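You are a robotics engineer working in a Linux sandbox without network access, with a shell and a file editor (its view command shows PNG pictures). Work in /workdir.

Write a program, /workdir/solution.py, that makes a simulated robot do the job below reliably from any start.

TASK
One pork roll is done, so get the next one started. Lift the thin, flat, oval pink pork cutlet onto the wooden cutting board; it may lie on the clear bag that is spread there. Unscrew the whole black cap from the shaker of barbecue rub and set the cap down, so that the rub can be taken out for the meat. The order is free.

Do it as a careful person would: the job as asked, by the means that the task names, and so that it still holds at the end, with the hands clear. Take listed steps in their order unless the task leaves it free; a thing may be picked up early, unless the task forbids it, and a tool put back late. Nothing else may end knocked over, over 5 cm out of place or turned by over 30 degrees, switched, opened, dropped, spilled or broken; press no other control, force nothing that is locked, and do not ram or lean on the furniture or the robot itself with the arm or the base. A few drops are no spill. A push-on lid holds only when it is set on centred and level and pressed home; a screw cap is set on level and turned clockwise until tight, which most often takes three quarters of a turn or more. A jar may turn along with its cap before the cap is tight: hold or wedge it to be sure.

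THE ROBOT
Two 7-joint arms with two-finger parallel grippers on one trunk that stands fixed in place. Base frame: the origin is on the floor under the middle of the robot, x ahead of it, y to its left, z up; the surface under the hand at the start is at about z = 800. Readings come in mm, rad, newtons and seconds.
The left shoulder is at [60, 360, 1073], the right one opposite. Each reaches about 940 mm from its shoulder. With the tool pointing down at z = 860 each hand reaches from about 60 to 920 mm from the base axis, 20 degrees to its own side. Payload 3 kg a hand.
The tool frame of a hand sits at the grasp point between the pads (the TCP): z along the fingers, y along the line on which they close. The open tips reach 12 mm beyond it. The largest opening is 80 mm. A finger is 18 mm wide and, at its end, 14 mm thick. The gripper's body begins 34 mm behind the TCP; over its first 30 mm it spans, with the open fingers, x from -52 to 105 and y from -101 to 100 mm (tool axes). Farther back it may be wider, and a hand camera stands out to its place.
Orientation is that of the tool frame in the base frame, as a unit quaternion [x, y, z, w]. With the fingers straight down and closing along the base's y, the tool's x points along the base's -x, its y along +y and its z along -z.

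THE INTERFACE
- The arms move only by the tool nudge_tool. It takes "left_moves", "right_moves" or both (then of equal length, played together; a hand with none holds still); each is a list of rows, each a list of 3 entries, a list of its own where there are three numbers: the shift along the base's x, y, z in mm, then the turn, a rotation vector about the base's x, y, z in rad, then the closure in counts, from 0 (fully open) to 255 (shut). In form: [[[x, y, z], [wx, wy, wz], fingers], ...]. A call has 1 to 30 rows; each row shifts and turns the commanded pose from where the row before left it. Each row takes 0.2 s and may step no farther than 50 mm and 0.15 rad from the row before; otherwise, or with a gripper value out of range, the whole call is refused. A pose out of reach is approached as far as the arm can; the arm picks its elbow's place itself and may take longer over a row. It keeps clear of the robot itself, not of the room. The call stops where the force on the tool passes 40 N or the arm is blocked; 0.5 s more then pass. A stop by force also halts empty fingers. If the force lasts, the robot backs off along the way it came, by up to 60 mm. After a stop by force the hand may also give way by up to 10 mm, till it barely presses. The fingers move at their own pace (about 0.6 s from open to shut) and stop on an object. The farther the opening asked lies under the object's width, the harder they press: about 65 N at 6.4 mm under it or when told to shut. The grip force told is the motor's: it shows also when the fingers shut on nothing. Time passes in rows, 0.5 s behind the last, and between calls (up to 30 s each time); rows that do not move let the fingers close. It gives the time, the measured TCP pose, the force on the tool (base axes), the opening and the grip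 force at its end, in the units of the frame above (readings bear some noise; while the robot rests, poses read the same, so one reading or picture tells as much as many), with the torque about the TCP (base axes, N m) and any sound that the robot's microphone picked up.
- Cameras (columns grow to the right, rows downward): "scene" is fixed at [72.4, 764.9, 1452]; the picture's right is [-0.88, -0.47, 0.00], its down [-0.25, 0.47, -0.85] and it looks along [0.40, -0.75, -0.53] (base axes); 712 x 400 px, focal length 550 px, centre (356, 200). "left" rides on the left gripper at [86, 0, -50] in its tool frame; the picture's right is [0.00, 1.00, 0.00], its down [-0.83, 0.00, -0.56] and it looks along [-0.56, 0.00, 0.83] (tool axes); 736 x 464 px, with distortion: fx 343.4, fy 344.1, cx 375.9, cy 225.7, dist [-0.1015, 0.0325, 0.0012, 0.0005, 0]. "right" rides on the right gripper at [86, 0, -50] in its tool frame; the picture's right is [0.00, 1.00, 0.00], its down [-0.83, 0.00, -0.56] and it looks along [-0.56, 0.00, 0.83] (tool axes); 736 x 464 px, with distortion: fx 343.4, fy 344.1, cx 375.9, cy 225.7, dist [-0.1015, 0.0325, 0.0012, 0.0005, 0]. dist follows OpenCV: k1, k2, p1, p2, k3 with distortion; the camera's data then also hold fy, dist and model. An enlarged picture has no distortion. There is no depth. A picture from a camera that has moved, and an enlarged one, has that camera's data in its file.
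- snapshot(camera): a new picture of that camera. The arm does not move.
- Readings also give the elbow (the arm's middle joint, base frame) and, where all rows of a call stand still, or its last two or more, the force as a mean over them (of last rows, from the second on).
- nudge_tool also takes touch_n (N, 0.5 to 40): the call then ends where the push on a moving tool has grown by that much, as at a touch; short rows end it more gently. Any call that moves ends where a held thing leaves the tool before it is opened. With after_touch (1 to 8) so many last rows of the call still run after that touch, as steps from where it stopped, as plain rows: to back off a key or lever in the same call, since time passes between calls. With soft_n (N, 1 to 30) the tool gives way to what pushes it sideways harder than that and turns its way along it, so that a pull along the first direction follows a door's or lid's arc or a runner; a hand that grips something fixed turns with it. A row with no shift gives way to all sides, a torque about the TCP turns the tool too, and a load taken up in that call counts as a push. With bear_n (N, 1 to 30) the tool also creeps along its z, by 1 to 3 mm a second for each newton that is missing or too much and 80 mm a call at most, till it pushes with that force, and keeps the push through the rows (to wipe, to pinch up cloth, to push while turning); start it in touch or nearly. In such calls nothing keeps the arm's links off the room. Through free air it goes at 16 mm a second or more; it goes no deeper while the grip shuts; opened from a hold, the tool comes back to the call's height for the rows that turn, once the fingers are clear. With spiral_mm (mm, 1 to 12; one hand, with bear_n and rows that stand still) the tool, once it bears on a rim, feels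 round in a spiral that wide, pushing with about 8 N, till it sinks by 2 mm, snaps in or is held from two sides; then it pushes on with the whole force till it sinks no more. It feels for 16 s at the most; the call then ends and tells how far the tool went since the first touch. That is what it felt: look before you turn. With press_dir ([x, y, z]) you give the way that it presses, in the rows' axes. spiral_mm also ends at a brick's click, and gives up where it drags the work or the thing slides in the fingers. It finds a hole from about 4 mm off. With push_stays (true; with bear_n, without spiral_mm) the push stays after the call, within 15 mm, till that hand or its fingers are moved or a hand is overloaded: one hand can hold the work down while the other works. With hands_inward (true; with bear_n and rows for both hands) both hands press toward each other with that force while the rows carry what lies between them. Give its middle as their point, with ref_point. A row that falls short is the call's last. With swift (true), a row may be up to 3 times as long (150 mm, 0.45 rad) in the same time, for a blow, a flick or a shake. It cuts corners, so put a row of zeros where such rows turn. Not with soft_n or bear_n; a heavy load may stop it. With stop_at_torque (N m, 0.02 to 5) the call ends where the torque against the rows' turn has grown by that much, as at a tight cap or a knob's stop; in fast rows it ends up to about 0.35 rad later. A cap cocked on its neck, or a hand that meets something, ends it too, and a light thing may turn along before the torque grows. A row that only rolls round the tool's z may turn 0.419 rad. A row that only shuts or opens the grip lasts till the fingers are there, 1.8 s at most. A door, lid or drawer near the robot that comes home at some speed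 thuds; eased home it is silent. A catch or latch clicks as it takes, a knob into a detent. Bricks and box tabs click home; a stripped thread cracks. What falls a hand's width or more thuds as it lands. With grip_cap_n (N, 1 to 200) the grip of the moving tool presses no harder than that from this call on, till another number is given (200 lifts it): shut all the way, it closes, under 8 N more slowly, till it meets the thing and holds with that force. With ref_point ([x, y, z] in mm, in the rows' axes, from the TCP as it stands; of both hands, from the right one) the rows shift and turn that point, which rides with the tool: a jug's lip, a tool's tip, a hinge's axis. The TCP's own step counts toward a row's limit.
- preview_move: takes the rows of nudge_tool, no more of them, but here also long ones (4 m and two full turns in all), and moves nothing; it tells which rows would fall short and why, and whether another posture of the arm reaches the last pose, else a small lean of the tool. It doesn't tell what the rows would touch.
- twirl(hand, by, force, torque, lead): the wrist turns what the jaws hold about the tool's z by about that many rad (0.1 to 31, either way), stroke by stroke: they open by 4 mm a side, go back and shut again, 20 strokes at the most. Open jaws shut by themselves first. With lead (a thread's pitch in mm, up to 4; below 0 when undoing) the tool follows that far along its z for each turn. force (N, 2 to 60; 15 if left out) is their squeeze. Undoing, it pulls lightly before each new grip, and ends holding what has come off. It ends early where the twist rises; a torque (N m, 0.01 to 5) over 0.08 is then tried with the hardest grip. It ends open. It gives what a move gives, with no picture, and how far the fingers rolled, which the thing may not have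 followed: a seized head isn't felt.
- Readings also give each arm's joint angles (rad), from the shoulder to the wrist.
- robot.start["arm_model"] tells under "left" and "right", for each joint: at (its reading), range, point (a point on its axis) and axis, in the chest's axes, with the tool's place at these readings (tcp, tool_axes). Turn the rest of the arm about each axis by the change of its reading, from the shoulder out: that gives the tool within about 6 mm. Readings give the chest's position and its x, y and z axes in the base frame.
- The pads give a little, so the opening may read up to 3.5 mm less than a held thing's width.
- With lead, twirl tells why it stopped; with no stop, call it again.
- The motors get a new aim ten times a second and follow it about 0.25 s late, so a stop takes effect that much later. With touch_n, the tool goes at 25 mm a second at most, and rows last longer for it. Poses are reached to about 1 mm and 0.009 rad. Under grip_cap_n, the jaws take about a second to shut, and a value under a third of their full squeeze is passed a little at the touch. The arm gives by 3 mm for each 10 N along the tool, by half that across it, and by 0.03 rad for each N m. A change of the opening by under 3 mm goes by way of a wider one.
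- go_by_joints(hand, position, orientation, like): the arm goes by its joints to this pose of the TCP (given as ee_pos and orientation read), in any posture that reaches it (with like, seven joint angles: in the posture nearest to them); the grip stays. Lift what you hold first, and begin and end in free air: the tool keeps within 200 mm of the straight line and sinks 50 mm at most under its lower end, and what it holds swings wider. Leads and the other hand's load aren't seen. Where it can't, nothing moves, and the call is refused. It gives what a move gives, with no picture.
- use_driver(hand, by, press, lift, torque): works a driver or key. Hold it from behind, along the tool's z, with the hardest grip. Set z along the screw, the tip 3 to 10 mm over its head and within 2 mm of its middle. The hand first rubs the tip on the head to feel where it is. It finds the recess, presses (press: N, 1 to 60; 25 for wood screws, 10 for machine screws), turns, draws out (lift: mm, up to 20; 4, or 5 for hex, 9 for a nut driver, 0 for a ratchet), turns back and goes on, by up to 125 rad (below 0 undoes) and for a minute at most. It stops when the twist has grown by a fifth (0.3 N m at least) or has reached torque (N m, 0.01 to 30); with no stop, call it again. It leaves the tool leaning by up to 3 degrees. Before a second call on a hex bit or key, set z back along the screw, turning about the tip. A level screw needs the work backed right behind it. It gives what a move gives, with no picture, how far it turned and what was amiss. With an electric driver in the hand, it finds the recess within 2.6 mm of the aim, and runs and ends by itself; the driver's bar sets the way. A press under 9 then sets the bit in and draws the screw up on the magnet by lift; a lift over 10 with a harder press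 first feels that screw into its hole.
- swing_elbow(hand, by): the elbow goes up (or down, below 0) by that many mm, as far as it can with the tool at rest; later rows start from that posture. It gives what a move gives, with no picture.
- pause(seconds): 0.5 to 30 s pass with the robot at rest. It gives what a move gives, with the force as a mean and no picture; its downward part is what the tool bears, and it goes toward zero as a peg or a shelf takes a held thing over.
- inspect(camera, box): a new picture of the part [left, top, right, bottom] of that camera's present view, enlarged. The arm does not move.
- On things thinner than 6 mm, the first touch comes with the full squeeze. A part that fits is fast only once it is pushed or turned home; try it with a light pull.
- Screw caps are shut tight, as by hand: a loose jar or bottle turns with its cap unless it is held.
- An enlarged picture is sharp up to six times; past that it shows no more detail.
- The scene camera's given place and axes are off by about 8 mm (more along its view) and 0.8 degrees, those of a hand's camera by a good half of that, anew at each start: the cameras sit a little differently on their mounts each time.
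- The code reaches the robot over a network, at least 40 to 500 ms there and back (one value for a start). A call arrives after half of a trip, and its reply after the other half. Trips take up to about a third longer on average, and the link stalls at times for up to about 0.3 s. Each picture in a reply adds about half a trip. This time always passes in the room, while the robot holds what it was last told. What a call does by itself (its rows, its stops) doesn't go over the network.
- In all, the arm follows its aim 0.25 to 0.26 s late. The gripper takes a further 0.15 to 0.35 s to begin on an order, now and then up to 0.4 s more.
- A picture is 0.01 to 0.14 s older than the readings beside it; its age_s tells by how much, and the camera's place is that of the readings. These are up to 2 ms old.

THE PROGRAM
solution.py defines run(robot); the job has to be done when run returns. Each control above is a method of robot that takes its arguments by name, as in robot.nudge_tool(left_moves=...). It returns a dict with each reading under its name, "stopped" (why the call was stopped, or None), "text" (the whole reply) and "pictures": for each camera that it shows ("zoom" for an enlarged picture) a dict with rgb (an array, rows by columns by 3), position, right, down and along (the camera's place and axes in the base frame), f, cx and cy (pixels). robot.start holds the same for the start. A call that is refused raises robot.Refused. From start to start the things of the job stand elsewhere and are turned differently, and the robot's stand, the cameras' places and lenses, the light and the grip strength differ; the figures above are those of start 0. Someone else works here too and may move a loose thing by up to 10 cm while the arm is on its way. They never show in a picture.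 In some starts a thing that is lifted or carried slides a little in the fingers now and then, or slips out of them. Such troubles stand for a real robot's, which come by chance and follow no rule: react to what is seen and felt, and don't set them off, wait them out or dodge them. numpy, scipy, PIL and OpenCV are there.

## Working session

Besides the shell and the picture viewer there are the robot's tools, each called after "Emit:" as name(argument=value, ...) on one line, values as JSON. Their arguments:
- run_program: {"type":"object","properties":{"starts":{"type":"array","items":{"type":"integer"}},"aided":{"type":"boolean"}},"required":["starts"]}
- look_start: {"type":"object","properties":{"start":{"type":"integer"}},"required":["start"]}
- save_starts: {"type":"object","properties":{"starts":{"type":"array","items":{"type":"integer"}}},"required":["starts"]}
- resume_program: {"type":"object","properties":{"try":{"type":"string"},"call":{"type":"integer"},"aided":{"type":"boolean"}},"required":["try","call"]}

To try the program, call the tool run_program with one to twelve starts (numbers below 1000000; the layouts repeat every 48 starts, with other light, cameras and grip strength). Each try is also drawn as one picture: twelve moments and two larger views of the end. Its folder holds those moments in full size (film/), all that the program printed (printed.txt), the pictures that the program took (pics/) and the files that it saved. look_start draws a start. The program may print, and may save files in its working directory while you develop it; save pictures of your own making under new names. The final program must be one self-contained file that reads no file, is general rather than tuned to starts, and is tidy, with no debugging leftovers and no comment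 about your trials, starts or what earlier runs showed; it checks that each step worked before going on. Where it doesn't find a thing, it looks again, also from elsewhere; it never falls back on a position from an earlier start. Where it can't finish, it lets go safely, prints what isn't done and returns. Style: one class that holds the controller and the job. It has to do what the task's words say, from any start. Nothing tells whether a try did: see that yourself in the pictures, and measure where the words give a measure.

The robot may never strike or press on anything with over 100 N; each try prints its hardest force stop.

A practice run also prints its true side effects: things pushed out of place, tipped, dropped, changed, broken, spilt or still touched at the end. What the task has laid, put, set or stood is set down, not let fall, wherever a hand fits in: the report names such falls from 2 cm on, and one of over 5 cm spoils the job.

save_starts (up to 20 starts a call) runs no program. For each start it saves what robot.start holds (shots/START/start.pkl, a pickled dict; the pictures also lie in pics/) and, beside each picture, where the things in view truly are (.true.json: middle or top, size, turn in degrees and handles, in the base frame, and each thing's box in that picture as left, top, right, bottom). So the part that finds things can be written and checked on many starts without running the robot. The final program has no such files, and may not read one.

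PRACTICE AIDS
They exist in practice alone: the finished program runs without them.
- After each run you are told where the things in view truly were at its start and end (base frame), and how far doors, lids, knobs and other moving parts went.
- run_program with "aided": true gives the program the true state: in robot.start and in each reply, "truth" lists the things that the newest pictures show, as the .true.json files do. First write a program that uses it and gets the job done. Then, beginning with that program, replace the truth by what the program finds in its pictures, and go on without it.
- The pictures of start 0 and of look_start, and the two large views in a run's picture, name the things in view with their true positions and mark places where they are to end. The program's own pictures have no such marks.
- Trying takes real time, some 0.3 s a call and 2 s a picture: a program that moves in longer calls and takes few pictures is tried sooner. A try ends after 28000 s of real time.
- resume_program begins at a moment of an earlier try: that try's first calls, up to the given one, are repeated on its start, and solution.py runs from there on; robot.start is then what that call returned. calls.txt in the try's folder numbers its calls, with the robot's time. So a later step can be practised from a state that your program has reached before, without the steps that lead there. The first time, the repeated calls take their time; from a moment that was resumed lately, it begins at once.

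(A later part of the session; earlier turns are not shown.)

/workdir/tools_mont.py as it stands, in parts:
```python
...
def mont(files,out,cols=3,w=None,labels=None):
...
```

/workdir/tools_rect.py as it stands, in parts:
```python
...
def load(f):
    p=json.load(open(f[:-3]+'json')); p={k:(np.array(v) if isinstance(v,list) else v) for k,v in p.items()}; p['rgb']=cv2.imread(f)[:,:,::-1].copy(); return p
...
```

Emit:
run_program(starts=[17,48,50,51,52,55,56,58,59,61,62,63], aided=true)

```text
start 17: the program ran to its end; ended at 181 s after 105 calls; force stops 0; side effects: none; picture: runs/018_start17/film.png
truly, at the start (base frame, mm): pounded pork cutlet middle [499.0, 204.0, 804.0]; cutting board top [940.0, 287.0, 820.0], turned -90.0 degrees; barbecue rub shaker middle [537.0, -2.0, 865.0], turned 158.0 degrees; shaker flap middle [532.0, 2.0, 947.0], turned to 62.0 degrees (shut 0.0, open 130.0); black sifter cap middle [537.0, -2.0, 925.0], turned 158.0 degrees; button middle [605.0, -30.0, 817.0], slid to -0.0 (shut 0.0, open 2.0); probe thermometer middle [605.0, -115.0, 808.0], turned -90.0 degrees; sauce flip lid middle [759.0, -80.0, 991.0], turned to -0.0 degrees (shut 0.0, open 150.0); slab of sliced bacon middle [704.0, 474.0, 826.0]; barbecue sauce bottle middle [760.0, -80.0, 893.0], turned -90.0 degrees; pastry brush middle [675.0, -160.0, 806.0], turned -90.0 degrees; bacon wrapper middle [696.0, 498.0, 818.0]; clear zip bag middle [816.0, 287.0, 820.0]
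truly, at the end (base frame, mm): pounded pork cutlet middle [781.0, 314.0, 824.0]; cutting board top [940.0, 287.0, 820.0], turned -90.0 degrees; barbecue rub shaker middle [538.0, -3.0, 865.0], turned 159.0 degrees
truly, parts that move: shaker flap turns from 0 (shut) to 130 (open) degrees: 62 at the start, 61.9 to 62 on the way, 61.9 at the end; button slides from 0 (shut) to 2 (open) mm: -0 at the start, -0 to -0 on the way, -0 at the end; sauce flip lid turns from 0 (shut) to 150 (open) degrees: -0 at the start, -0 to -0 on the way, -0 at the end; mustard flip lid turns from 0 (shut) to 150 (open) degrees: -0 at the start, -0 to -0 on the way, -0 at the end
Done: laying the cutlet on the board.
Done: taking the cap off.

start 48: the program ran to its end; ended at 260 s after 143 calls; force stops 0; side effects: none; picture: runs/018_start48/film.png
truly, at the start (base frame, mm): pounded pork cutlet middle [399.0, 104.0, 804.0]; cutting board top [840.0, 187.0, 820.0], turned -90.0 degrees; barbecue rub shaker middle [361.0, -56.0, 865.0], turned -94.0 degrees; sauce flip lid middle [659.0, -180.0, 991.0], turned to -0.0 degrees (shut 0.0, open 150.0); barbecue sauce bottle middle [660.0, -180.0, 893.0], turned -90.0 degrees; steel sauce bowl middle [690.0, -285.0, 826.0], turned -90.0 degrees; pastry brush middle [575.0, -260.0, 806.0], turned -90.0 degrees; button middle [505.0, -130.0, 817.0], slid to -0.0 (shut 0.0, open 2.0); slab of sliced bacon middle [604.0, 374.0, 826.0]; probe thermometer middle [505.0, -215.0, 808.0], turned -90.0 degrees; bacon wrapper middle [596.0, 398.0, 818.0]; shaker flap middle [358.0, -62.0, 947.0], turned to 62.0 degrees (shut 0.0, open 130.0); black sifter cap middle [361.0, -56.0, 925.0], turned -94.0 degrees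; clear zip bag middle [716.0, 187.0, 820.0]; ham slice middle [737.0, -437.0, 803.0]; bacon-wrapped pork roll middle [630.0, -492.0, 826.0]
truly, at the end (base frame, mm): pounded pork cutlet middle [696.0, 226.0, 824.0]; cutting board top [840.0, 187.0, 820.0], turned -90.0 degrees; barbecue rub shaker middle [361.0, -56.0, 865.0], turned -94.0 degrees; tongs middle [518.0, -486.0, 815.0], turned -90.0 degrees
truly, parts that move: sauce flip lid turns from 0 (shut) to 150 (open) degrees: -0 at the start, -0 to -0 on the way, -0 at the end; button slides from 0 (shut) to 2 (open) mm: -0 at the start, -0 to -0 on the way, -0 at the end; shaker flap turns from 0 (shut) to 130 (open) degrees: 62 at the start, 62 to 62 on the way, 62 at the end
Done: laying the cutlet on the board.
Not done: taking the cap off; the shaker could not be taken hold of.

start 50: the program ran to its end; ended at 173 s after 103 calls; force stops 0; side effects: none; picture: runs/018_start50/film.png
truly, at the start (base frame, mm): pounded pork cutlet middle [399.0, 254.0, 804.0]; cutting board top [840.0, 337.0, 820.0], turned -90.0 degrees; barbecue rub shaker middle [296.0, 105.0, 865.0], turned 18.0 degrees; sauce flip lid middle [659.0, -30.0, 991.0], turned to -0.0 degrees (shut 0.0, open 150.0); shaker flap middle [303.0, 105.0, 947.0], turned to 62.0 degrees (shut 0.0, open 130.0); barbecue sauce bottle middle [660.0, -30.0, 893.0], turned -90.0 degrees; black sifter cap middle [296.0, 105.0, 925.0], turned 18.0 degrees; button middle [505.0, 20.0, 817.0], slid to -0.0 (shut 0.0, open 2.0); probe thermometer middle [505.0, -65.0, 808.0], turned -90.0 degrees; pastry brush middle [575.0, -110.0, 806.0], turned -90.0 degrees; slab of sliced bacon middle [604.0, 524.0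, 826.0]; bacon wrapper middle [596.0, 548.0, 818.0]; steel sauce bowl middle [690.0, -135.0, 826.0], turned -90.0 degrees; clear zip bag middle [716.0, 337.0, 820.0]
truly, at the end (base frame, mm): pounded pork cutlet middle [662.0, 360.0, 824.0]; cutting board top [840.0, 337.0, 820.0], turned -90.0 degrees; barbecue rub shaker middle [295.0, 106.0, 865.0], turned 18.0 degrees; slab of sliced bacon middle [604.0, 524.0, 826.0]; bacon wrapper middle [596.0, 548.0, 818.0]
truly, parts that move: sauce flip lid turns from 0 (shut) to 150 (open) degrees: -0 at the start, -0 to -0 on the way, -0 at the end; shaker flap turns from 0 (shut) to 130 (open) degrees: 62 at the start, 61.9 to 62 on the way, 61.9 at the end; button slides from 0 (shut) to 2 (open) mm: -0 at the start, -0 to -0 on the way, -0 at the end; mustard flip lid turns from 0 (shut) to 150 (open) degrees: -0 at the start, -0 to -0 on the way, -0 at the end
Done: laying the cutlet on the board.
Done: taking the cap off.

start 51: the program ran to its end; ended at 178 s after 106 calls; force stops 0; side effects: none; picture: runs/018_start51/film.png
truly, at the start (base frame, mm): pounded pork cutlet middle [399.0, 304.0, 804.0]; cutting board top [840.0, 387.0, 820.0], turned -90.0 degrees; barbecue rub shaker middle [410.0, 162.0, 865.0], turned -11.0 degrees; sauce flip lid middle [659.0, 20.0, 991.0], turned to -0.0 degrees (shut 0.0, open 150.0); barbecue sauce bottle middle [660.0, 20.0, 893.0], turned -90.0 degrees; black sifter cap middle [410.0, 162.0, 925.0], turned -11.0 degrees; button middle [505.0, 70.0, 817.0], slid to -0.0 (shut 0.0, open 2.0); probe thermometer middle [505.0, -15.0, 808.0], turned -90.0 degrees; slab of sliced bacon middle [604.0, 574.0, 826.0]; bacon wrapper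 middle [596.0, 598.0, 818.0]; pastry brush middle [575.0, -60.0, 806.0], turned -90.0 degrees; steel sauce bowl middle [690.0, -85.0, 826.0], turned -90.0 degrees; clear zip bag middle [716.0, 387.0, 820.0]
truly, at the end (base frame, mm): pounded pork cutlet middle [667.0, 361.0, 824.0]; cutting board top [840.0, 387.0, 820.0], turned -90.0 degrees; barbecue rub shaker middle [409.0, 162.0, 865.0], turned -12.0 degrees; smoker lid middle [599.0, -711.0, 872.0], turned to -0.0 degrees (shut 0.0, open 102.0); slab of sliced bacon middle [604.0, 574.0, 826.0]
truly, parts that move: sauce flip lid turns from 0 (shut) to 150 (open) degrees: -0 at the start, -0 to -0 on the way, -0 at the end; button slides from 0 (shut) to 2 (open) mm: -0 at the start, -0 to -0 on the way, -0 at the end; shaker flap turns from 0 (shut) to 130 (open) degrees: 62 at the start, 61.9 to 62 on the way, 61.9 at the end; smoker lid turns from 0 (shut) to 102 (open) degrees: -0 at the start, -0 to -0 on the way, -0 at the end
Done: laying the cutlet on the board.
Done: taking the cap off.

start 52: the program ran to its end; ended at 224 s after 128 calls; force stops 0; side effects: none; picture: runs/018_start52/film.png
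truly, at the start (base frame, mm): pounded pork cutlet middle [399.0, 204.0, 804.0]; cutting board top [840.0, 287.0, 820.0], turned -90.0 degrees; barbecue rub shaker middle [436.0, 43.0, 865.0], turned -31.0 degrees; sauce flip lid middle [659.0, -80.0, 991.0], turned to -0.0 degrees (shut 0.0, open 150.0); barbecue sauce bottle middle [660.0, -80.0, 893.0], turned -90.0 degrees; steel sauce bowl middle [690.0, -185.0, 826.0], turned -90.0 degrees; shaker flap middle [440.0, 38.0, 947.0], turned to 62.0 degrees (shut 0.0, open 130.0); pastry brush middle [575.0, -160.0, 806.0], turned -90.0 degrees; black sifter cap middle [436.0, 43.0, 925.0], turned -31.0 degrees; button middle [505.0, -30.0, 817.0], slid to -0.0 (shut 0.0, open 2.0); probe thermometer middle [505.0, -115.0, 808.0], turned -90.0 degrees; slab of sliced bacon middle [604.0, 474.0, 826.0]; bacon wrapper middle [596.0, 498.0, 818.0]; ham slice middle [737.0, -337.0, 803.0]; bacon-wrapped pork roll middle [630.0, -392.0, 826.0]; tongs middle [518.0, -386.0, 815.0], turned -90.0 degrees
truly, at the end (base frame, mm): pounded pork cutlet middle [678.0, 311.0, 824.0]; cutting board top [840.0, 287.0, 820.0], turned -90.0 degrees; barbecue rub shaker middle [435.0, 39.0, 865.0], turned -31.0 degrees; slab of sliced bacon middle [604.0, 474.0, 826.0]; bacon wrapper middle [596.0, 498.0, 818.0]; tongs middle [518.0, -386.0, 815.0], turned -90.0 degrees
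truly, parts that move: sauce flip lid turns from 0 (shut) to 150 (open) degrees: -0 at the start, -0 to -0 on the way, -0 at the end; shaker flap turns from 0 (shut) to 130 (open) degrees: 62 at the start, 61.9 to 62 on the way, 61.9 at the end; button slides from 0 (shut) to 2 (open) mm: -0 at the start, -0 to -0 on the way, -0 at the end
Done: laying the cutlet on the board.
Done: taking the cap off.

start 55: the program ran to its end; ended at 187 s after 111 calls; force stops 1, the hardest at 40 N; side effects: none; picture: runs/018_start55/film.png
truly, at the start (base frame, mm): pounded pork cutlet middle [399.0, 304.0, 804.0]; cutting board top [840.0, 387.0, 820.0], turned -90.0 degrees; barbecue rub shaker middle [321.0, -79.0, 865.0], turned -154.0 degrees; sauce flip lid middle [659.0, 20.0, 991.0], turned to -0.0 degrees (shut 0.0, open 150.0); barbecue sauce bottle middle [660.0, 20.0, 893.0], turned -90.0 degrees; steel sauce bowl middle [690.0, -85.0, 826.0], turned -90.0 degrees; pastry brush middle [575.0, -60.0, 806.0], turned -90.0 degrees; shaker flap middle [314.0, -80.0, 947.0], turned to 62.0 degrees (shut 0.0, open 130.0); black sifter cap middle [321.0, -79.0, 925.0], turned -154.0 degrees; probe thermometer middle [505.0, -15.0, 808.0], turned -90.0 degrees; button middle [505.0, 70.0, 817.0], slid to -0.0 (shut 0.0, open 2.0); bacon-wrapped pork roll middle [630.0, -292.0, 826.0]; slab of sliced bacon middle [604.0, 574.0, 826.0]; tongs middle [518.0, -286.0, 815.0], turned -90.0 degrees; bacon wrapper middle [596.0, 598.0, 818.0]; ham slice middle [737.0, -237.0, 803.0]
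truly, at the end (base frame, mm): pounded pork cutlet middle [689.0, 347.0, 824.0]; cutting board top [840.0, 387.0, 820.0], turned -90.0 degrees; barbecue rub shaker middle [318.0, -80.0, 865.0], turned -155.0 degrees; smoker lid middle [599.0, -711.0, 872.0], turned to -0.0 degrees (shut 0.0, open 102.0); slab of sliced bacon middle [604.0, 574.0, 826.0]
truly, parts that move: sauce flip lid turns from 0 (shut) to 150 (open) degrees: -0 at the start, -0 to -0 on the way, -0 at the end; shaker flap turns from 0 (shut) to 130 (open) degrees: 62 at the start, 61.9 to 62 on the way, 61.9 at the end; button slides from 0 (shut) to 2 (open) mm: -0 at the start, -0 to -0 on the way, -0 at the end; smoker lid turns from 0 (shut) to 102 (open) degrees: -0 at the start, -0 to -0 on the way, -0 at the end
Done: laying the cutlet on the board.
Done: taking the cap off.

start 56: the program ran to its end; ended at 174 s after 104 calls; force stops 0; side effects: none; picture: runs/018_start56/film.png
truly, at the start (base frame, mm): pounded pork cutlet middle [499.0, 404.0, 804.0]; cutting board top [940.0, 487.0, 820.0], turned -90.0 degrees; barbecue rub shaker middle [383.0, 106.0, 865.0], turned -77.0 degrees; shaker flap middle [382.0, 99.0, 947.0], turned to 62.0 degrees (shut 0.0, open 130.0); black sifter cap middle [383.0, 106.0, 925.0], turned -77.0 degrees; probe thermometer middle [605.0, 85.0, 808.0], turned -90.0 degrees; button middle [605.0, 170.0, 817.0], slid to -0.0 (shut 0.0, open 2.0); sauce flip lid middle [759.0, 120.0, 991.0], turned to -0.0 degrees (shut 0.0, open 150.0); pastry brush middle [675.0, 40.0, 806.0], turned -90.0 degrees; tongs middle [618.0, -186.0, 815.0], turned -90.0 degrees; barbecue sauce bottle middle [760.0, 120.0, 893.0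], turned -90.0 degrees
truly, at the end (base frame, mm): pounded pork cutlet middle [776.0, 412.0, 824.0]; cutting board top [940.0, 487.0, 820.0], turned -90.0 degrees; barbecue rub shaker middle [384.0, 105.0, 865.0], turned -78.0 degrees
truly, parts that move: shaker flap turns from 0 (shut) to 130 (open) degrees: 62 at the start, 61.9 to 62 on the way, 61.9 at the end; button slides from 0 (shut) to 2 (open) mm: -0 at the start, -0 to -0 on the way, -0 at the end; sauce flip lid turns from 0 (shut) to 150 (open) degrees: -0 at the start, -0 to -0 on the way, -0 at the end
Done: laying the cutlet on the board.
Done: taking the cap off.

start 58: the program ran to its end; ended at 182 s after 108 calls; force stops 0; side effects: none; picture: runs/018_start58/film.png
truly, at the start (base frame, mm): pounded pork cutlet middle [499.0, 204.0, 804.0]; cutting board top [940.0, 287.0, 820.0], turned -90.0 degrees; barbecue rub shaker middle [523.0, -93.0, 865.0], turned 67.0 degrees; shaker flap middle [527.0, -88.0, 947.0], turned to 62.0 degrees (shut 0.0, open 130.0); black sifter cap middle [523.0, -93.0, 925.0], turned 67.0 degrees; sauce flip lid middle [759.0, -80.0, 991.0], turned to -0.0 degrees (shut 0.0, open 150.0); barbecue sauce bottle middle [760.0, -80.0, 893.0], turned -90.0 degrees; pastry brush middle [675.0, -160.0, 806.0], turned -90.0 degrees; slab of sliced bacon middle [704.0, 474.0, 826.0]; probe thermometer middle [605.0, -115.0, 808.0], turned -90.0 degrees; bacon wrapper middle [696.0, 498.0, 818.0]; button middle [605.0, -30.0, 817.0], slid to -0.0 (shut 0.0, open 2.0); tongs middle [618.0, -386.0, 815.0], turned -90.0 degrees; steel sauce bowl middle [790.0, -185.0, 826.0], turned -90.0 degrees; clear zip bag middle [817.0, 287.0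, 820.0]; bacon-wrapped pork roll middle [730.0, -392.0, 826.0]
truly, at the end (base frame, mm): pounded pork cutlet middle [787.0, 312.0, 824.0]; cutting board top [940.0, 287.0, 820.0], turned -90.0 degrees; barbecue rub shaker middle [523.0, -95.0, 865.0], turned 66.0 degrees
truly, parts that move: shaker flap turns from 0 (shut) to 130 (open) degrees: 62 at the start, 61.9 to 62 on the way, 61.9 at the end; sauce flip lid turns from 0 (shut) to 150 (open) degrees: -0 at the start, -0 to -0 on the way, -0 at the end; button slides from 0 (shut) to 2 (open) mm: -0 at the start, -0 to -0 on the way, -0 at the end
Done: laying the cutlet on the board.
Done: taking the cap off.

start 59: the program ran to its end; ended at 208 s after 106 calls; force stops 0; side effects: none; picture: runs/018_start59/film.png
truly, at the start (base frame, mm): pounded pork cutlet middle [399.0, 304.0, 804.0]; cutting board top [840.0, 387.0, 820.0], turned -90.0 degrees; barbecue rub shaker middle [228.0, 5.0, 865.0], turned 97.0 degrees; sauce flip lid middle [659.0, 20.0, 991.0], turned to -0.0 degrees (shut 0.0, open 150.0); barbecue sauce bottle middle [660.0, 20.0, 893.0], turned -90.0 degrees; button middle [505.0, 70.0, 817.0], slid to -0.0 (shut 0.0, open 2.0); shaker flap middle [229.0, 12.0, 947.0], turned to 62.0 degrees (shut 0.0, open 130.0); probe thermometer middle [505.0, -15.0, 808.0], turned -90.0 degrees; black sifter cap middle [228.0, 5.0, 925.0], turned 97.0 degrees; pastry brush middle [575.0, -60.0, 806.0], turned -90.0 degrees; steel sauce bowl middle [690.0, -85.0, 826.0], turned -90.0 degrees; slab of sliced bacon middle [604.0, 574.0, 826.0]; bacon wrapper middle [596.0, 598.0, 818.0]; tongs middle [518.0, -286.0, 815.0], turned -90.0 degrees; bacon-wrapped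 pork roll middle [630.0, -292.0, 826.0]; clear zip bag middle [716.0, 387.0, 820.0]
truly, at the end (base frame, mm): pounded pork cutlet middle [683.0, 349.0, 824.0]; cutting board top [840.0, 387.0, 820.0], turned -90.0 degrees; barbecue rub shaker middle [227.0, 2.0, 865.0], turned 97.0 degrees; smoker lid middle [599.0, -711.0, 872.0], turned to -0.0 degrees (shut 0.0, open 102.0); slab of sliced bacon middle [604.0, 574.0, 826.0]
truly, parts that move: sauce flip lid turns from 0 (shut) to 150 (open) degrees: -0 at the start, -0 to -0 on the way, -0 at the end; button slides from 0 (shut) to 2 (open) mm: -0 at the start, -0 to -0 on the way, -0 at the end; shaker flap turns from 0 (shut) to 130 (open) degrees: 62 at the start, 61.9 to 62 on the way, 61.9 at the end; smoker lid turns from 0 (shut) to 102 (open) degrees: -0 at the start, -0 to -0 on the way, -0 at the end
Done: laying the cutlet on the board.
Done: taking the cap off.

start 61: the program ran to its end; ended at 255 s after 134 calls; force stops 0; side effects: none; picture: runs/018_start61/film.png
truly, at the start (base frame, mm): pounded pork cutlet middle [499.0, 204.0, 804.0]; cutting board top [940.0, 287.0, 820.0], turned -90.0 degrees; barbecue rub shaker middle [505.0, -85.0, 865.0], turned -62.0 degrees; shaker flap middle [506.0, -92.0, 947.0], turned to 62.0 degrees (shut 0.0, open 130.0); black sifter cap middle [505.0, -85.0, 925.0], turned -62.0 degrees; sauce flip lid middle [759.0, -80.0, 991.0], turned to -0.0 degrees (shut 0.0, open 150.0); probe thermometer middle [605.0, -115.0, 808.0], turned -90.0 degrees; barbecue sauce bottle middle [760.0, -80.0, 893.0], turned -90.0 degrees; button middle [605.0, -30.0, 817.0], slid to -0.0 (shut 0.0, open 2.0); pastry brush middle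 [675.0, -160.0, 806.0], turned -90.0 degrees; tongs middle [618.0, -386.0, 815.0], turned -90.0 degrees; steel sauce bowl middle [790.0, -185.0, 826.0], turned -90.0 degrees; bacon-wrapped pork roll middle [730.0, -392.0, 826.0]
truly, at the end (base frame, mm): pounded pork cutlet middle [777.0, 309.0, 824.0]; cutting board top [940.0, 287.0, 820.0], turned -90.0 degrees; barbecue rub shaker middle [507.0, -86.0, 865.0], turned -64.0 degrees
truly, parts that move: shaker flap turns from 0 (shut) to 130 (open) degrees: 62 at the start, 61.9 to 62 on the way, 61.9 at the end; sauce flip lid turns from 0 (shut) to 150 (open) degrees: -0 at the start, -0 to -0 on the way, -0 at the end; button slides from 0 (shut) to 2 (open) mm: -0 at the start, -0 to -0 on the way, -0 at the end
Done: laying the cutlet on the board.
Done: taking the cap off.

start 62: the program ran to its end; ended at 221 s after 111 calls; force stops 0; side effects: none; picture: runs/018_start62/film.png
truly, at the start (base frame, mm): pounded pork cutlet middle [399.0, 304.0, 804.0]; cutting board top [840.0, 387.0, 820.0], turned -90.0 degrees; barbecue rub shaker middle [363.0, 7.0, 865.0], turned -153.0 degrees; sauce flip lid middle [659.0, 20.0, 991.0], turned to -0.0 degrees (shut 0.0, open 150.0); barbecue sauce bottle middle [660.0, 20.0, 893.0], turned -90.0 degrees; shaker flap middle [356.0, 6.0, 947.0], turned to 62.0 degrees (shut 0.0, open 130.0); black sifter cap middle [363.0, 7.0, 925.0], turned -153.0 degrees; pastry brush middle [575.0, -60.0, 806.0], turned -90.0 degrees; button middle [505.0, 70.0, 817.0], slid to -0.0 (shut 0.0, open 2.0); probe thermometer middle [505.0, -15.0, 808.0], turned -90.0 degrees; steel sauce bowl middle [690.0, -85.0, 826.0], turned -90.0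 degrees; slab of sliced bacon middle [604.0, 574.0, 826.0]; bacon-wrapped pork roll middle [630.0, -292.0, 826.0]; bacon wrapper middle [596.0, 598.0, 818.0]; tongs middle [518.0, -286.0, 815.0], turned -90.0 degrees; ham slice middle [737.0, -237.0, 803.0]
truly, at the end (base frame, mm): pounded pork cutlet middle [678.0, 363.0, 824.0]; cutting board top [840.0, 387.0, 820.0], turned -90.0 degrees; barbecue rub shaker middle [364.0, 8.0, 865.0], turned -151.0 degrees; smoker lid middle [599.0, -711.0, 872.0], turned to -0.0 degrees (shut 0.0, open 102.0); slab of sliced bacon middle [604.0, 574.0, 826.0]; bacon wrapper middle [596.0, 598.0, 818.0]
truly, parts that move: sauce flip lid turns from 0 (shut) to 150 (open) degrees: -0 at the start, -0 to -0 on the way, -0 at the end; shaker flap turns from 0 (shut) to 130 (open) degrees: 62 at the start, 61.9 to 62 on the way, 61.9 at the end; button slides from 0 (shut) to 2 (open) mm: -0 at the start, -0 to -0 on the way, -0 at the end; smoker lid turns from 0 (shut) to 102 (open) degrees: -0 at the start, -0 to -0 on the way, -0 at the end
Done: laying the cutlet on the board.
Done: taking the cap off.

start 63: the program ran to its end; ended at 188 s after 113 calls; force stops 0; side effects: none; picture: runs/018_start63/film.png
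truly, at the start (base frame, mm): pounded pork cutlet middle [399.0, 404.0, 804.0]; cutting board top [840.0, 487.0, 820.0], turned -90.0 degrees; barbecue rub shaker middle [418.0, 168.0, 865.0], turned 36.0 degrees; shaker flap middle [424.0, 170.0, 947.0], turned to 62.0 degrees (shut 0.0, open 130.0); black sifter cap middle [418.0, 168.0, 925.0], turned 36.0 degrees; sauce flip lid middle [659.0, 120.0, 991.0], turned to -0.0 degrees (shut 0.0, open 150.0); probe thermometer middle [505.0, 85.0, 808.0], turned -90.0 degrees; button middle [505.0, 170.0, 817.0], slid to -0.0 (shut 0.0, open 2.0); barbecue sauce bottle middle [660.0, 120.0, 893.0], turned -90.0 degrees; pastry brush middle [575.0, 40.0, 806.0], turned -90.0 degrees; slab of sliced bacon middle [604.0, 674.0, 826.0]; bacon wrapper middle [596.0, 698.0, 818.0]
truly, at the end (base frame, mm): pounded pork cutlet middle [677.0, 401.0, 824.0]; cutting board top [840.0, 487.0, 820.0], turned -90.0 degrees; barbecue rub shaker middle [422.0, 167.0, 865.0], turned 40.0 degrees; smoker lid middle [599.0, -611.0, 872.0], turned to -0.0 degrees (shut 0.0, open 102.0)
truly, parts that move: shaker flap turns from 0 (shut) to 130 (open) degrees: 62 at the start, 61.9 to 62 on the way, 61.9 at the end; sauce flip lid turns from 0 (shut) to 150 (open) degrees: -0 at the start, -0 to -0 on the way, -0 at the end; button slides from 0 (shut) to 2 (open) mm: -0 at the start, -0 to -0 on the way, -0 at the end; smoker lid turns from 0 (shut) to 102 (open) degrees: -0 at the start, -0 to -0 on the way, -0 at the end
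Done: laying the cutlet on the board.
Done: taking the cap off.
```

```bash
cd /workdir && cat > tr.sh <<'EOF'
#!/bin/bash
# tr.sh run from-pattern lines
sed -n "/$2/,\$p" runs/$1/trace.txt | grep -v "^[0-9]* snap" | grep -v "TRUTH black" | sed -e 's/nudge //; s/ Mz [-0-9.]*//; s/grip_cap_n/gc/; s/ose now lies.*/STOP/' | cut -c1-${4:-170} | head -${3:-60}
EOF
chmod +x tr.sh; ./tr.sh 018_start48 "> plan_hold" 32; echo; ./tr.sh 018_start55 "> pinch" 25 260
```

```text
> plan_hold
< plan_hold ['left', 1.22, [0.13, -0.05, 0.05, 2.52, 1.37, 1.58, 0.66]]
> hold_shaker
40 71.0 right [400.9, -519.6, 1220.3] [0.1 0.3] w 80.1 g 0.0 F [1.5, 0.7, 0.9] mg 0.8  
41 73.8 go_by left [408.3, 87.4, 1049.9] [69.8 83.2] w 79.5 g 0.1 F [0.7, 0.0, 0.3] mg 0.52  
42 76.9 right [355.5, -55.7, 1049.9] [-20.  -0.] w 80.1 g 0.0 F [0.1, -0.2, -0.1] mg 0.55  
   fit_cap -> [362.2, -56.2]
44 82.7 right [355.7, -56.6, 1049.4] [-200.     0.2] w 80.1 g 0.0 F [0.3, -0.2, 0.1] mg 0.54  
   fit_cap -> [359.5, -54.8]
46 86.1 right [355.3, -56.8, 1049.7] [69.9 -0.2] w 80.1 g 0.1 F [-0.3, -0.6, -0.4] mg 0.53  
   fit_cap -> [361.5, -54.2]
48 87.5 left [384.7, 14.0, 968.5] [69.7 83.3] w 79.5 g 0.0 F [-0.5, 0.3, 0.5] mg 0.54  
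   fit_cap -> [361.5, -54.2]
50 89.2 left [377.9, -11.7, 882.8] [69.7 83.1] w 79.5 g 0.0 F [0.0, 1.0, 0.9] mg 0.63  
   fit_cap -> [365.5, -44.2]
< hold_shaker None
> release_shaker
52 90.2 left [378.0, -11.4, 882.8] [69.8 83. ] w 79.5 g 0.2 F [0.02, 0.28, 0.1] mg 0.63  
53 91.6 left [393.3, 31.5, 890.8] [69.9 82.9] w 79.5 g 0.1 F [-0.1, 0.0, 0.6] mg 0.61  
54 93.4 left [418.3, 97.6, 1048.8] [69.9 82.8] w 79.5 g 0.1 F [0.0, -0.2, -0.1] mg 0.55  
55 96.3 go_by left [399.7, 520.9, 1220.3] [ 0.1 -0.1] w 79.5 g 0.0 F [-0.6, 0.8, 0.2] mg 0.8  
< release_shaker None
56 98.9 right [401.5, -200.9, 1250.2] [-0.2 21.9] w 80.1 g 0.1 F [-0.6, 0.6, -0.2] mg 1.13  
57 101.1 left [400.1, 199.3, 1252.0] [-0.2 21.5] w 79.5 g 0.2 F [0.8, 0.4, 0.1] mg 1.13  
60 103.3 left [399.8, 430.4, 1248.8] [ 0.2 22. ] w 79.5 g 0.1 F [-0.8, -1.9, 0.0] mg 1.06  
61 105.2 right [399.6, 29.8, 1251.2] [-0.1 21.6] w 80.1 g 0.0 F [-0.1, -0.9, 0.3] mg 1.27  
   find_shaker -> [356.0, -56.0]
> plan_hold
< plan_hold ['left', 1.22, [0.13, -0.05, 0.05, 2.52, 1.37, 1.58, 0.66]]
> hold_shaker
64 112.3 right [400.7, -519.0, 1219.8] [0.1 0.1] w 80.1 g 0.1 F [-0.8, 0.2, -0.4] mg 0.8  
65 115.1 go_by left [408.5, 87.9, 1050.1] [70.  83.3] w 79.5 g 0.0 F [-0.3, -0.4, 0.1] mg 0.52  

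> pinch
19 34.0 left [398.8, 300.4, 1000.5] [-89.9   0. ] w 80.2 g 0.1 F [0.2, 1.2, -0.3] mg 0.24  
   find_cutlet -> {'score': 1.0, 'place': [399.0, 304.8], 'axis': 1.58}
21 35.3 left [400.4, 305.8, 935.4] [-89.9   0. ] w 80.2 g 0.0 F [-0.1, 0.0, 0.2] mg 0.17  
   find_cutlet -> {'score': 1.0, 'place': [399.7, 304.9], 'axis': 1.58}
23 37.0 left [399.4, 303.5, 838.9] [-89.9   0. ] w 55.2 g 0.0 F [-0.8, 0.1, -0.1] mg 0.14  
24 38.9 left [398.2, 306.5, 820.4] [-89.9   0. ] w 55.2 g 0.0 F [-1.1, 0.0, 1.0] mg 0.14 {'touch_n': 3} STOP
25 40.1 left [400.0, 306.2, 816.5] [-89.9  -0. ] w 55.1 g 0.3 F [-1.49, 0.0, 18.21] mg 0.15 {'bear_n': 30} 
   TRUTH pounded pork cutlet [399.0, 304.0, 804.0] -> [402.0, 302.0, 804.0] None None 813.0
26 45.3 left [402.0, 306.0, 815.2] [-89.7  -0. ] w 1.5 g 22.1 F [-1.14, -0.38, 29.82] mg 0.15 {'bear_n': 30, 'gc': 25} 
   TRUTH pounded pork cutlet [402.0, 302.0, 804.0] -> [401.0, 304.0, 866.0] None None 878.0
27 47.8 left [396.3, 306.5, 885.3] [-89.8   0.1] w 0.5 g 53.8 F [0.0, 0.0, -1.9] mg 0.13  
> holds_cutlet
< holds_cutlet True
< pinch True
> carry
   TRUTH pounded pork cutlet [401.0, 304.0, 866.0] -> [681.0, 347.0, 867.0] None None 879.0
29 51.8 left [676.1, 349.6, 886.5] [-89.8   0.1] w 0.5 g 53.6 F [-0.4, -0.5, -0.7] mg 1.07  
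   TRUTH pounded pork cutlet [681.0, 347.0, 867.0] -> [679.0, 347.0, 826.0] None None 835.0
   TRUTH clear zip bag [717.0, 387.0, 820.0] -> [717.0, 385.0, 820.0] None None 821.0
30 54.4 left [674.0, 349.3, 842.4] [-89.8   0.1] w 0.5 g 53.6 F [0.0, 0.6, 2.0] mg 1.07 {'touch_n': 4} 
< carry None
   TRUTH pounded pork cutlet [679.0, 347.0, 826.0] -> [689.0, 347.0, 824.0] None None 830.0
   TRUTH clear zip bag [717.0, 385.0, 820.0] -> [729.0, 384.0, 820.0] None None 821.0
31 55.8 left [673.9, 349.0, 841.3] [-89.8   0.2] w 54.4 g 0.1 F [0.02, -0.08, 0.92] mg 1.07  
```

```bash
cd /workdir && for s in 52 61; do grep -E "^[<>]|fit_cap|find_" runs/018_start$s/trace.txt | cut -c1-100 | tr '\n' ';'; echo; echo; done
```

```text
   find_board -> {'score': 0.5, 'middle': [844.0, 296.0], 'yaw': -0.03};   find_shaker -> [440.0, 48.0];   find_cutlet -> {'score': 1.0, 'place': [404.1, 210.8], 'axis': 1.57};> plan_carry;< plan_carry ['left', [686.0, 310.0], 4.71, 886.0];   find_shaker -> [444.0, 36.0];> pinch;   find_cutlet -> {'score': 1.0, 'place': [406.0, 198.0], 'axis': 1.58};   find_cutlet -> {'score': 1.0, 'place': [405.6, 198.9], 'axis': 1.57};> holds_cutlet;< holds_cutlet False;< pinch False;   find_cutlet -> {'score': 0.97, 'place': [410.7, 198.6], 'axis': 1.77};> plan_carry;< plan_carry ['left', [686.0, 310.0], 4.91, 886.0];   find_shaker -> [444.0, 36.0];> pinch;   find_cutlet -> {'score': 0.97, 'place': [411.0, 200.4], 'axis': 1.77};   find_cutlet -> {'score': 0.97, 'place': [410.2, 200.7], 'axis': 1.78};> holds_cutlet;< holds_cutlet True;< pinch True;> carry;< carry None;   find_cutlet -> {'score': 0.96, 'place': [687.9, 307.0], 'axis': 1.87};   find_shaker -> [440.0, 48.0];> plan_hold;< plan_hold ['left', 1.61, [-0.03, -0.21, -0.08, 2.7, 1.43, 1.5, 0.65]];> hold_shaker;   fit_cap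 -> [440.8, 34.5];   fit_cap -> [431.5, 51.2];   fit_cap -> [444.8, 47.8];   fit_cap -> [444.5, 47.8];   fit_cap -> [444.8, 47.8];   fit_cap -> [444.8, 47.8];   fit_cap -> [445.0, 48.0];   fit_cap -> [442.5, 48.0];< hold_shaker [433.9, 43.1];> plan_set_down;< plan_set_down [[384.7, -140.4], 1.09];> unscrew;< unscrew None;> set_cap_down;   find_loose_cap -> [386.0, -146.0];< set_cap_down True;   fit_cap -> None;> release_shaker;< release_shaker None;

   find_board -> {'score': 0.46, 'middle': [936.0, 292.0], 'yaw': -0.03};   find_shaker -> [504.0, -80.0];   find_cutlet -> {'score': 1.0, 'place': [498.6, 207.7], 'axis': 1.57};> plan_carry;< plan_carry ['left', [778.0, 310.0], 4.72, 886.0];   find_shaker -> [512.0, -84.0];> pinch;   find_cutlet -> {'score': 1.0, 'place': [503.7, 202.0], 'axis': 1.58};   find_cutlet -> {'score': 1.0, 'place': [503.5, 202.8], 'axis': 1.58};> holds_cutlet;< holds_cutlet True;< pinch True;> carry;< carry None;   find_cutlet -> {'score': 0.97, 'place': [782.8, 307.4], 'axis': 1.66};   find_shaker -> [504.0, -80.0];> plan_hold;< plan_hold ['left', 2.01, [0.21, -0.3, 0.29, 2.76, 2.33, 0.99, 0.54]];> hold_shaker;   fit_cap -> [504.8, -90.5];   fit_cap -> [506.2, -79.2];   fit_cap -> [510.8, -85.8];   fit_cap -> [510.8, -85.5];   fit_cap -> [511.0, -85.5];   fit_cap -> [511.0, -85.5];   fit_cap -> [507.0, -76.8];< hold_shaker None;> release_shaker;< release_shaker None;   find_shaker -> [504.0, -80.0];> plan_hold;< plan_hold ['left', 2.01, [0.21, -0.3, 0.29, 2.76, 2.33, 0.99, 0.54]];> hold_shaker;   fit_cap -> [504.2, -90.2];   fit_cap -> [506.8, -79.5];   fit_cap -> [511.0, -85.8];   fit_cap -> [510.8, -85.5];   fit_cap -> [511.0, -85.5];   fit_cap -> [511.0, -85.5];   fit_cap -> [511.0, -85.5];   fit_cap -> [512.0, -84.8];< hold_shaker [506.5, -83.9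];> plan_set_down;< plan_set_down [[506.5, -243.9], 2.01];> unscrew;< unscrew None;> set_cap_down;   find_loose_cap -> [512.0, -256.0];< set_cap_down True;   fit_cap -> None;> release_shaker;< release_shaker None;
```

```bash
cd /workdir && ./tr.sh 018_start52 "> pinch" 14 200; grep -n "40\|force" runs/018_start55/trace.txt | grep -i "passed\|force\|blocked" | cut -c1-250; cat > pick.py <<'EOF'
import json,glob,sys
def files(d):
    l=json.load(open(d+'/log.json')); fs=[f for f in sorted(glob.glob(d+'/pics/*.png')) if '/000_' not in f]
    return {e['call']:(f,e) for e,f in zip(l,fs)}
if __name__=='__main__':
    import cv2; from tools_mont import mont
    ims=[]
    for a in sys.argv[3:]:
        r,c=a.split(':')
        for k in c.split(','): ims.append(cv2.imread(files('runs/'+r)[int(k)][0]))
    mont(ims,'v/a.png',int(sys.argv[1]),int(sys.argv[2]))
EOF
grep -n "snap" runs/018_start61/trace.txt | sed -n '16,24p' | tr '\n' ' '
```

```text
> pinch
19 34.5 left [403.4, 211.2, 997.6] [-90.3   0. ] w 79.8 g 0.0 F [-0.5, 0.2, 0.6] mg 0.32  
   find_cutlet -> {'score': 1.0, 'place': [406.0, 198.0], 'axis': 1.58}
21 35.9 left [405.5, 197.3, 935.3] [-90.2   0. ] w 79.8 g 0.0 F [-0.2, -0.6, 0.0] mg 0.28  
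   find_cutlet -> {'score': 1.0, 'place': [405.6, 198.9], 'axis': 1.57}
23 37.8 left [405.5, 200.6, 842.7] [-90.2   0. ] w 55.0 g 0.0 F [0.2, 0.1, 0.8] mg 0.25  
24 39.9 left [406.8, 198.6, 820.4] [-90.2   0. ] w 55.0 g 0.1 F [-0.7, 0.6, 0.9] mg 0.26 {'touch_n': 3} STOP
25 41.1 left [408.2, 197.0, 816.3] [-90.3  -0.1] w 55.0 g 1.0 F [-1.23, 1.0, 18.61] mg 0.27 {'bear_n': 30} 
   TRUTH pounded pork cutlet [399.0, 203.0, 804.0] -> [401.0, 203.0, 807.0] None None 818.0
26 47.4 left [408.7, 197.0, 815.0] [-90.3  -0.1] w 0.4 g 48.7 F [-3.11, 0.45, 29.69] mg 0.27 {'bear_n': 30, 'gc': 25} 
   TRUTH pounded pork cutlet [401.0, 203.0, 807.0] -> [396.0, 204.0, 862.0] None None 879.0
27 49.9 left [402.7, 199.6, 884.1] [-90.3  -0.1] w 0.4 g 49.3 F [0.3, 0.7, -0.9] mg 0.24  
> holds_cutlet
< holds_cutlet False
68:44 snap right 71:46 snap right 74:48 snap right 77:50 snap right 80:52 snap right 83:54 snap right 86:56 snap right 97:63 snap left 98:64 snap right 
```

```bash
cd /workdir && python3 pick.py 2 736 018_start48:49,51 018_start61:54,56 018_start52:22,28; grep -n "stop\|STOP" runs/018_start55/calls.txt | head; ./tr.sh 018_start55 "> unscrew" 50 200 | grep -v TRUTH | awk 'length($0)>0' | tail -32
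```

```text
74 127.4 right [317.0, -77.1, 937.7] [-258.4    0.2] w 55.4 g 53.6 F [0.04, -1.76, -4.25] mg 0.28  
75 128.2 right [317.7, -77.2, 936.2] [-258.4    0.1] w 55.4 g 53.7 F [0.4, -2.1, -2.8] mg 0.28  
76 129.4 right [317.6, -77.3, 936.0] [-258.4   -0.3] w 70.3 g 0.1 F [-0.11, -0.45, -0.07] mg 0.28  
77 130.8 right [317.9, -77.2, 936.2] [38.1  0. ] w 70.3 g 0.0 F [0.8, 0.4, -0.3] mg 0.28  
78 132.6 right [318.2, -77.3, 936.3] [38.5  0. ] w 55.5 g 53.8 F [0.33, -0.15, -0.26] mg 0.28 {'gc': 200} 
79 136.1 right [316.9, -77.1, 936.6] [-258.3   -0.1] w 55.5 g 54.1 F [-1.0, -4.6, 7.6] mg 0.28  
80 137.4 right [317.0, -77.4, 937.3] [-258.4   -0.1] w 55.5 g 54.2 F [-1.12, -0.63, 0.73] mg 0.28  
81 138.5 right [316.5, -77.7, 938.1] [-258.4   -0.1] w 55.5 g 53.6 F [-2.8, -4.7, 2.8] mg 0.28 {'touch_n': 6} STOP
82 139.3 right [317.5, -77.2, 937.4] [-258.4   -0.1] w 55.5 g 53.6 F [-3.1, -4.1, 2.1] mg 0.28  
83 140.5 right [318.1, -76.5, 936.8] [-258.6    0.2] w 70.5 g 0.1 F [-0.84, -0.69, 1.39] mg 0.28  
84 141.9 right [317.4, -76.9, 937.2] [38.3  0.1] w 70.5 g 0.0 F [-0.2, 0.1, 0.2] mg 0.28  
85 143.6 right [318.5, -77.1, 937.1] [38.5  0.2] w 54.6 g 53.9 F [0.93, -0.82, 0.25] mg 0.29 {'gc': 200} 
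86 147.0 right [317.2, -75.9, 936.9] [-258.6    0.1] w 54.6 g 53.9 F [-3.1, -4.6, 6.9] mg 0.29  
87 148.4 right [317.1, -76.7, 938.8] [-258.7   -0.1] w 54.4 g 52.9 F [-1.48, -1.41, -0.76] mg 0.28  
88 149.4 right [317.0, -77.0, 939.3] [-258.7   -0.1] w 54.4 g 53.2 F [-3.0, -5.4, 1.7] mg 0.28 {'touch_n': 6} STOP
89 150.3 right [317.4, -75.8, 938.1] [-258.8    0. ] w 54.4 g 53.4 F [-3.9, -6.4, 6.5] mg 0.29  
90 151.5 right [317.5, -75.1, 937.0] [-258.4   -0.1] w 69.5 g 0.1 F [-0.83, -1.14, 1.94] mg 0.28  
91 152.9 right [317.7, -75.4, 936.6] [38.3 -0.2] w 69.5 g 0.1 F [0.2, -0.5, -0.2] mg 0.28  
92 154.6 right [318.2, -76.6, 936.6] [38.2 -0.1] w 53.8 g 54.0 F [2.46, -1.9, 0.56] mg 0.28 {'gc': 200} 
93 158.0 right [317.0, -75.5, 936.7] [-258.6    0.2] w 53.8 g 53.9 F [-0.5, -1.2, 0.6] mg 0.28  
94 159.4 right [317.1, -75.4, 939.1] [-258.6    0.1] w 53.8 g 53.6 F [-0.12, -0.4, -0.05] mg 0.28  
95 161.2 right [318.0, -75.3, 965.7] [-258.6    0.1] w 53.8 g 54.1 F [-0.2, 0.9, -0.3] mg 0.31 {'touch_n': 6} 
< unscrew None
> set_cap_down
96 162.0 right [317.7, -76.6, 986.3] [-258.6    0.1] w 53.8 g 53.2 F [0.6, -0.1, -0.3] mg 0.33  
97 163.8 right [383.8, -189.5, 985.7] [-259.7   -0.3] w 53.8 g 53.7 F [0.0, 0.4, -0.6] mg 0.28  
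98 165.6 right [381.5, -189.9, 843.0] [-259.8   -0.3] w 53.8 g 53.6 F [-0.5, 0.3, -0.1] mg 0.2  
99 167.9 right [384.2, -189.5, 817.6] [-259.8   -0.3] w 53.8 g 54.1 F [0.7, 0.2, 0.7] mg 0.22 {'touch_n': 3}  after the stop); the commanded pose is now the measured one
100 169.2 right [384.2, -189.5, 817.5] [-259.8   -0.3] w 79.9 g 0.0 F [0.4, 0.1, -0.12] mg 0.22  
101 171.0 right [383.6, -188.0, 1050.3] [-259.7   -0.3] w 79.9 g 0.0 F [1.9, -0.7, -0.4] mg 0.38  
   find_loose_cap -> [376.0, -196.0]
< set_cap_down True
```

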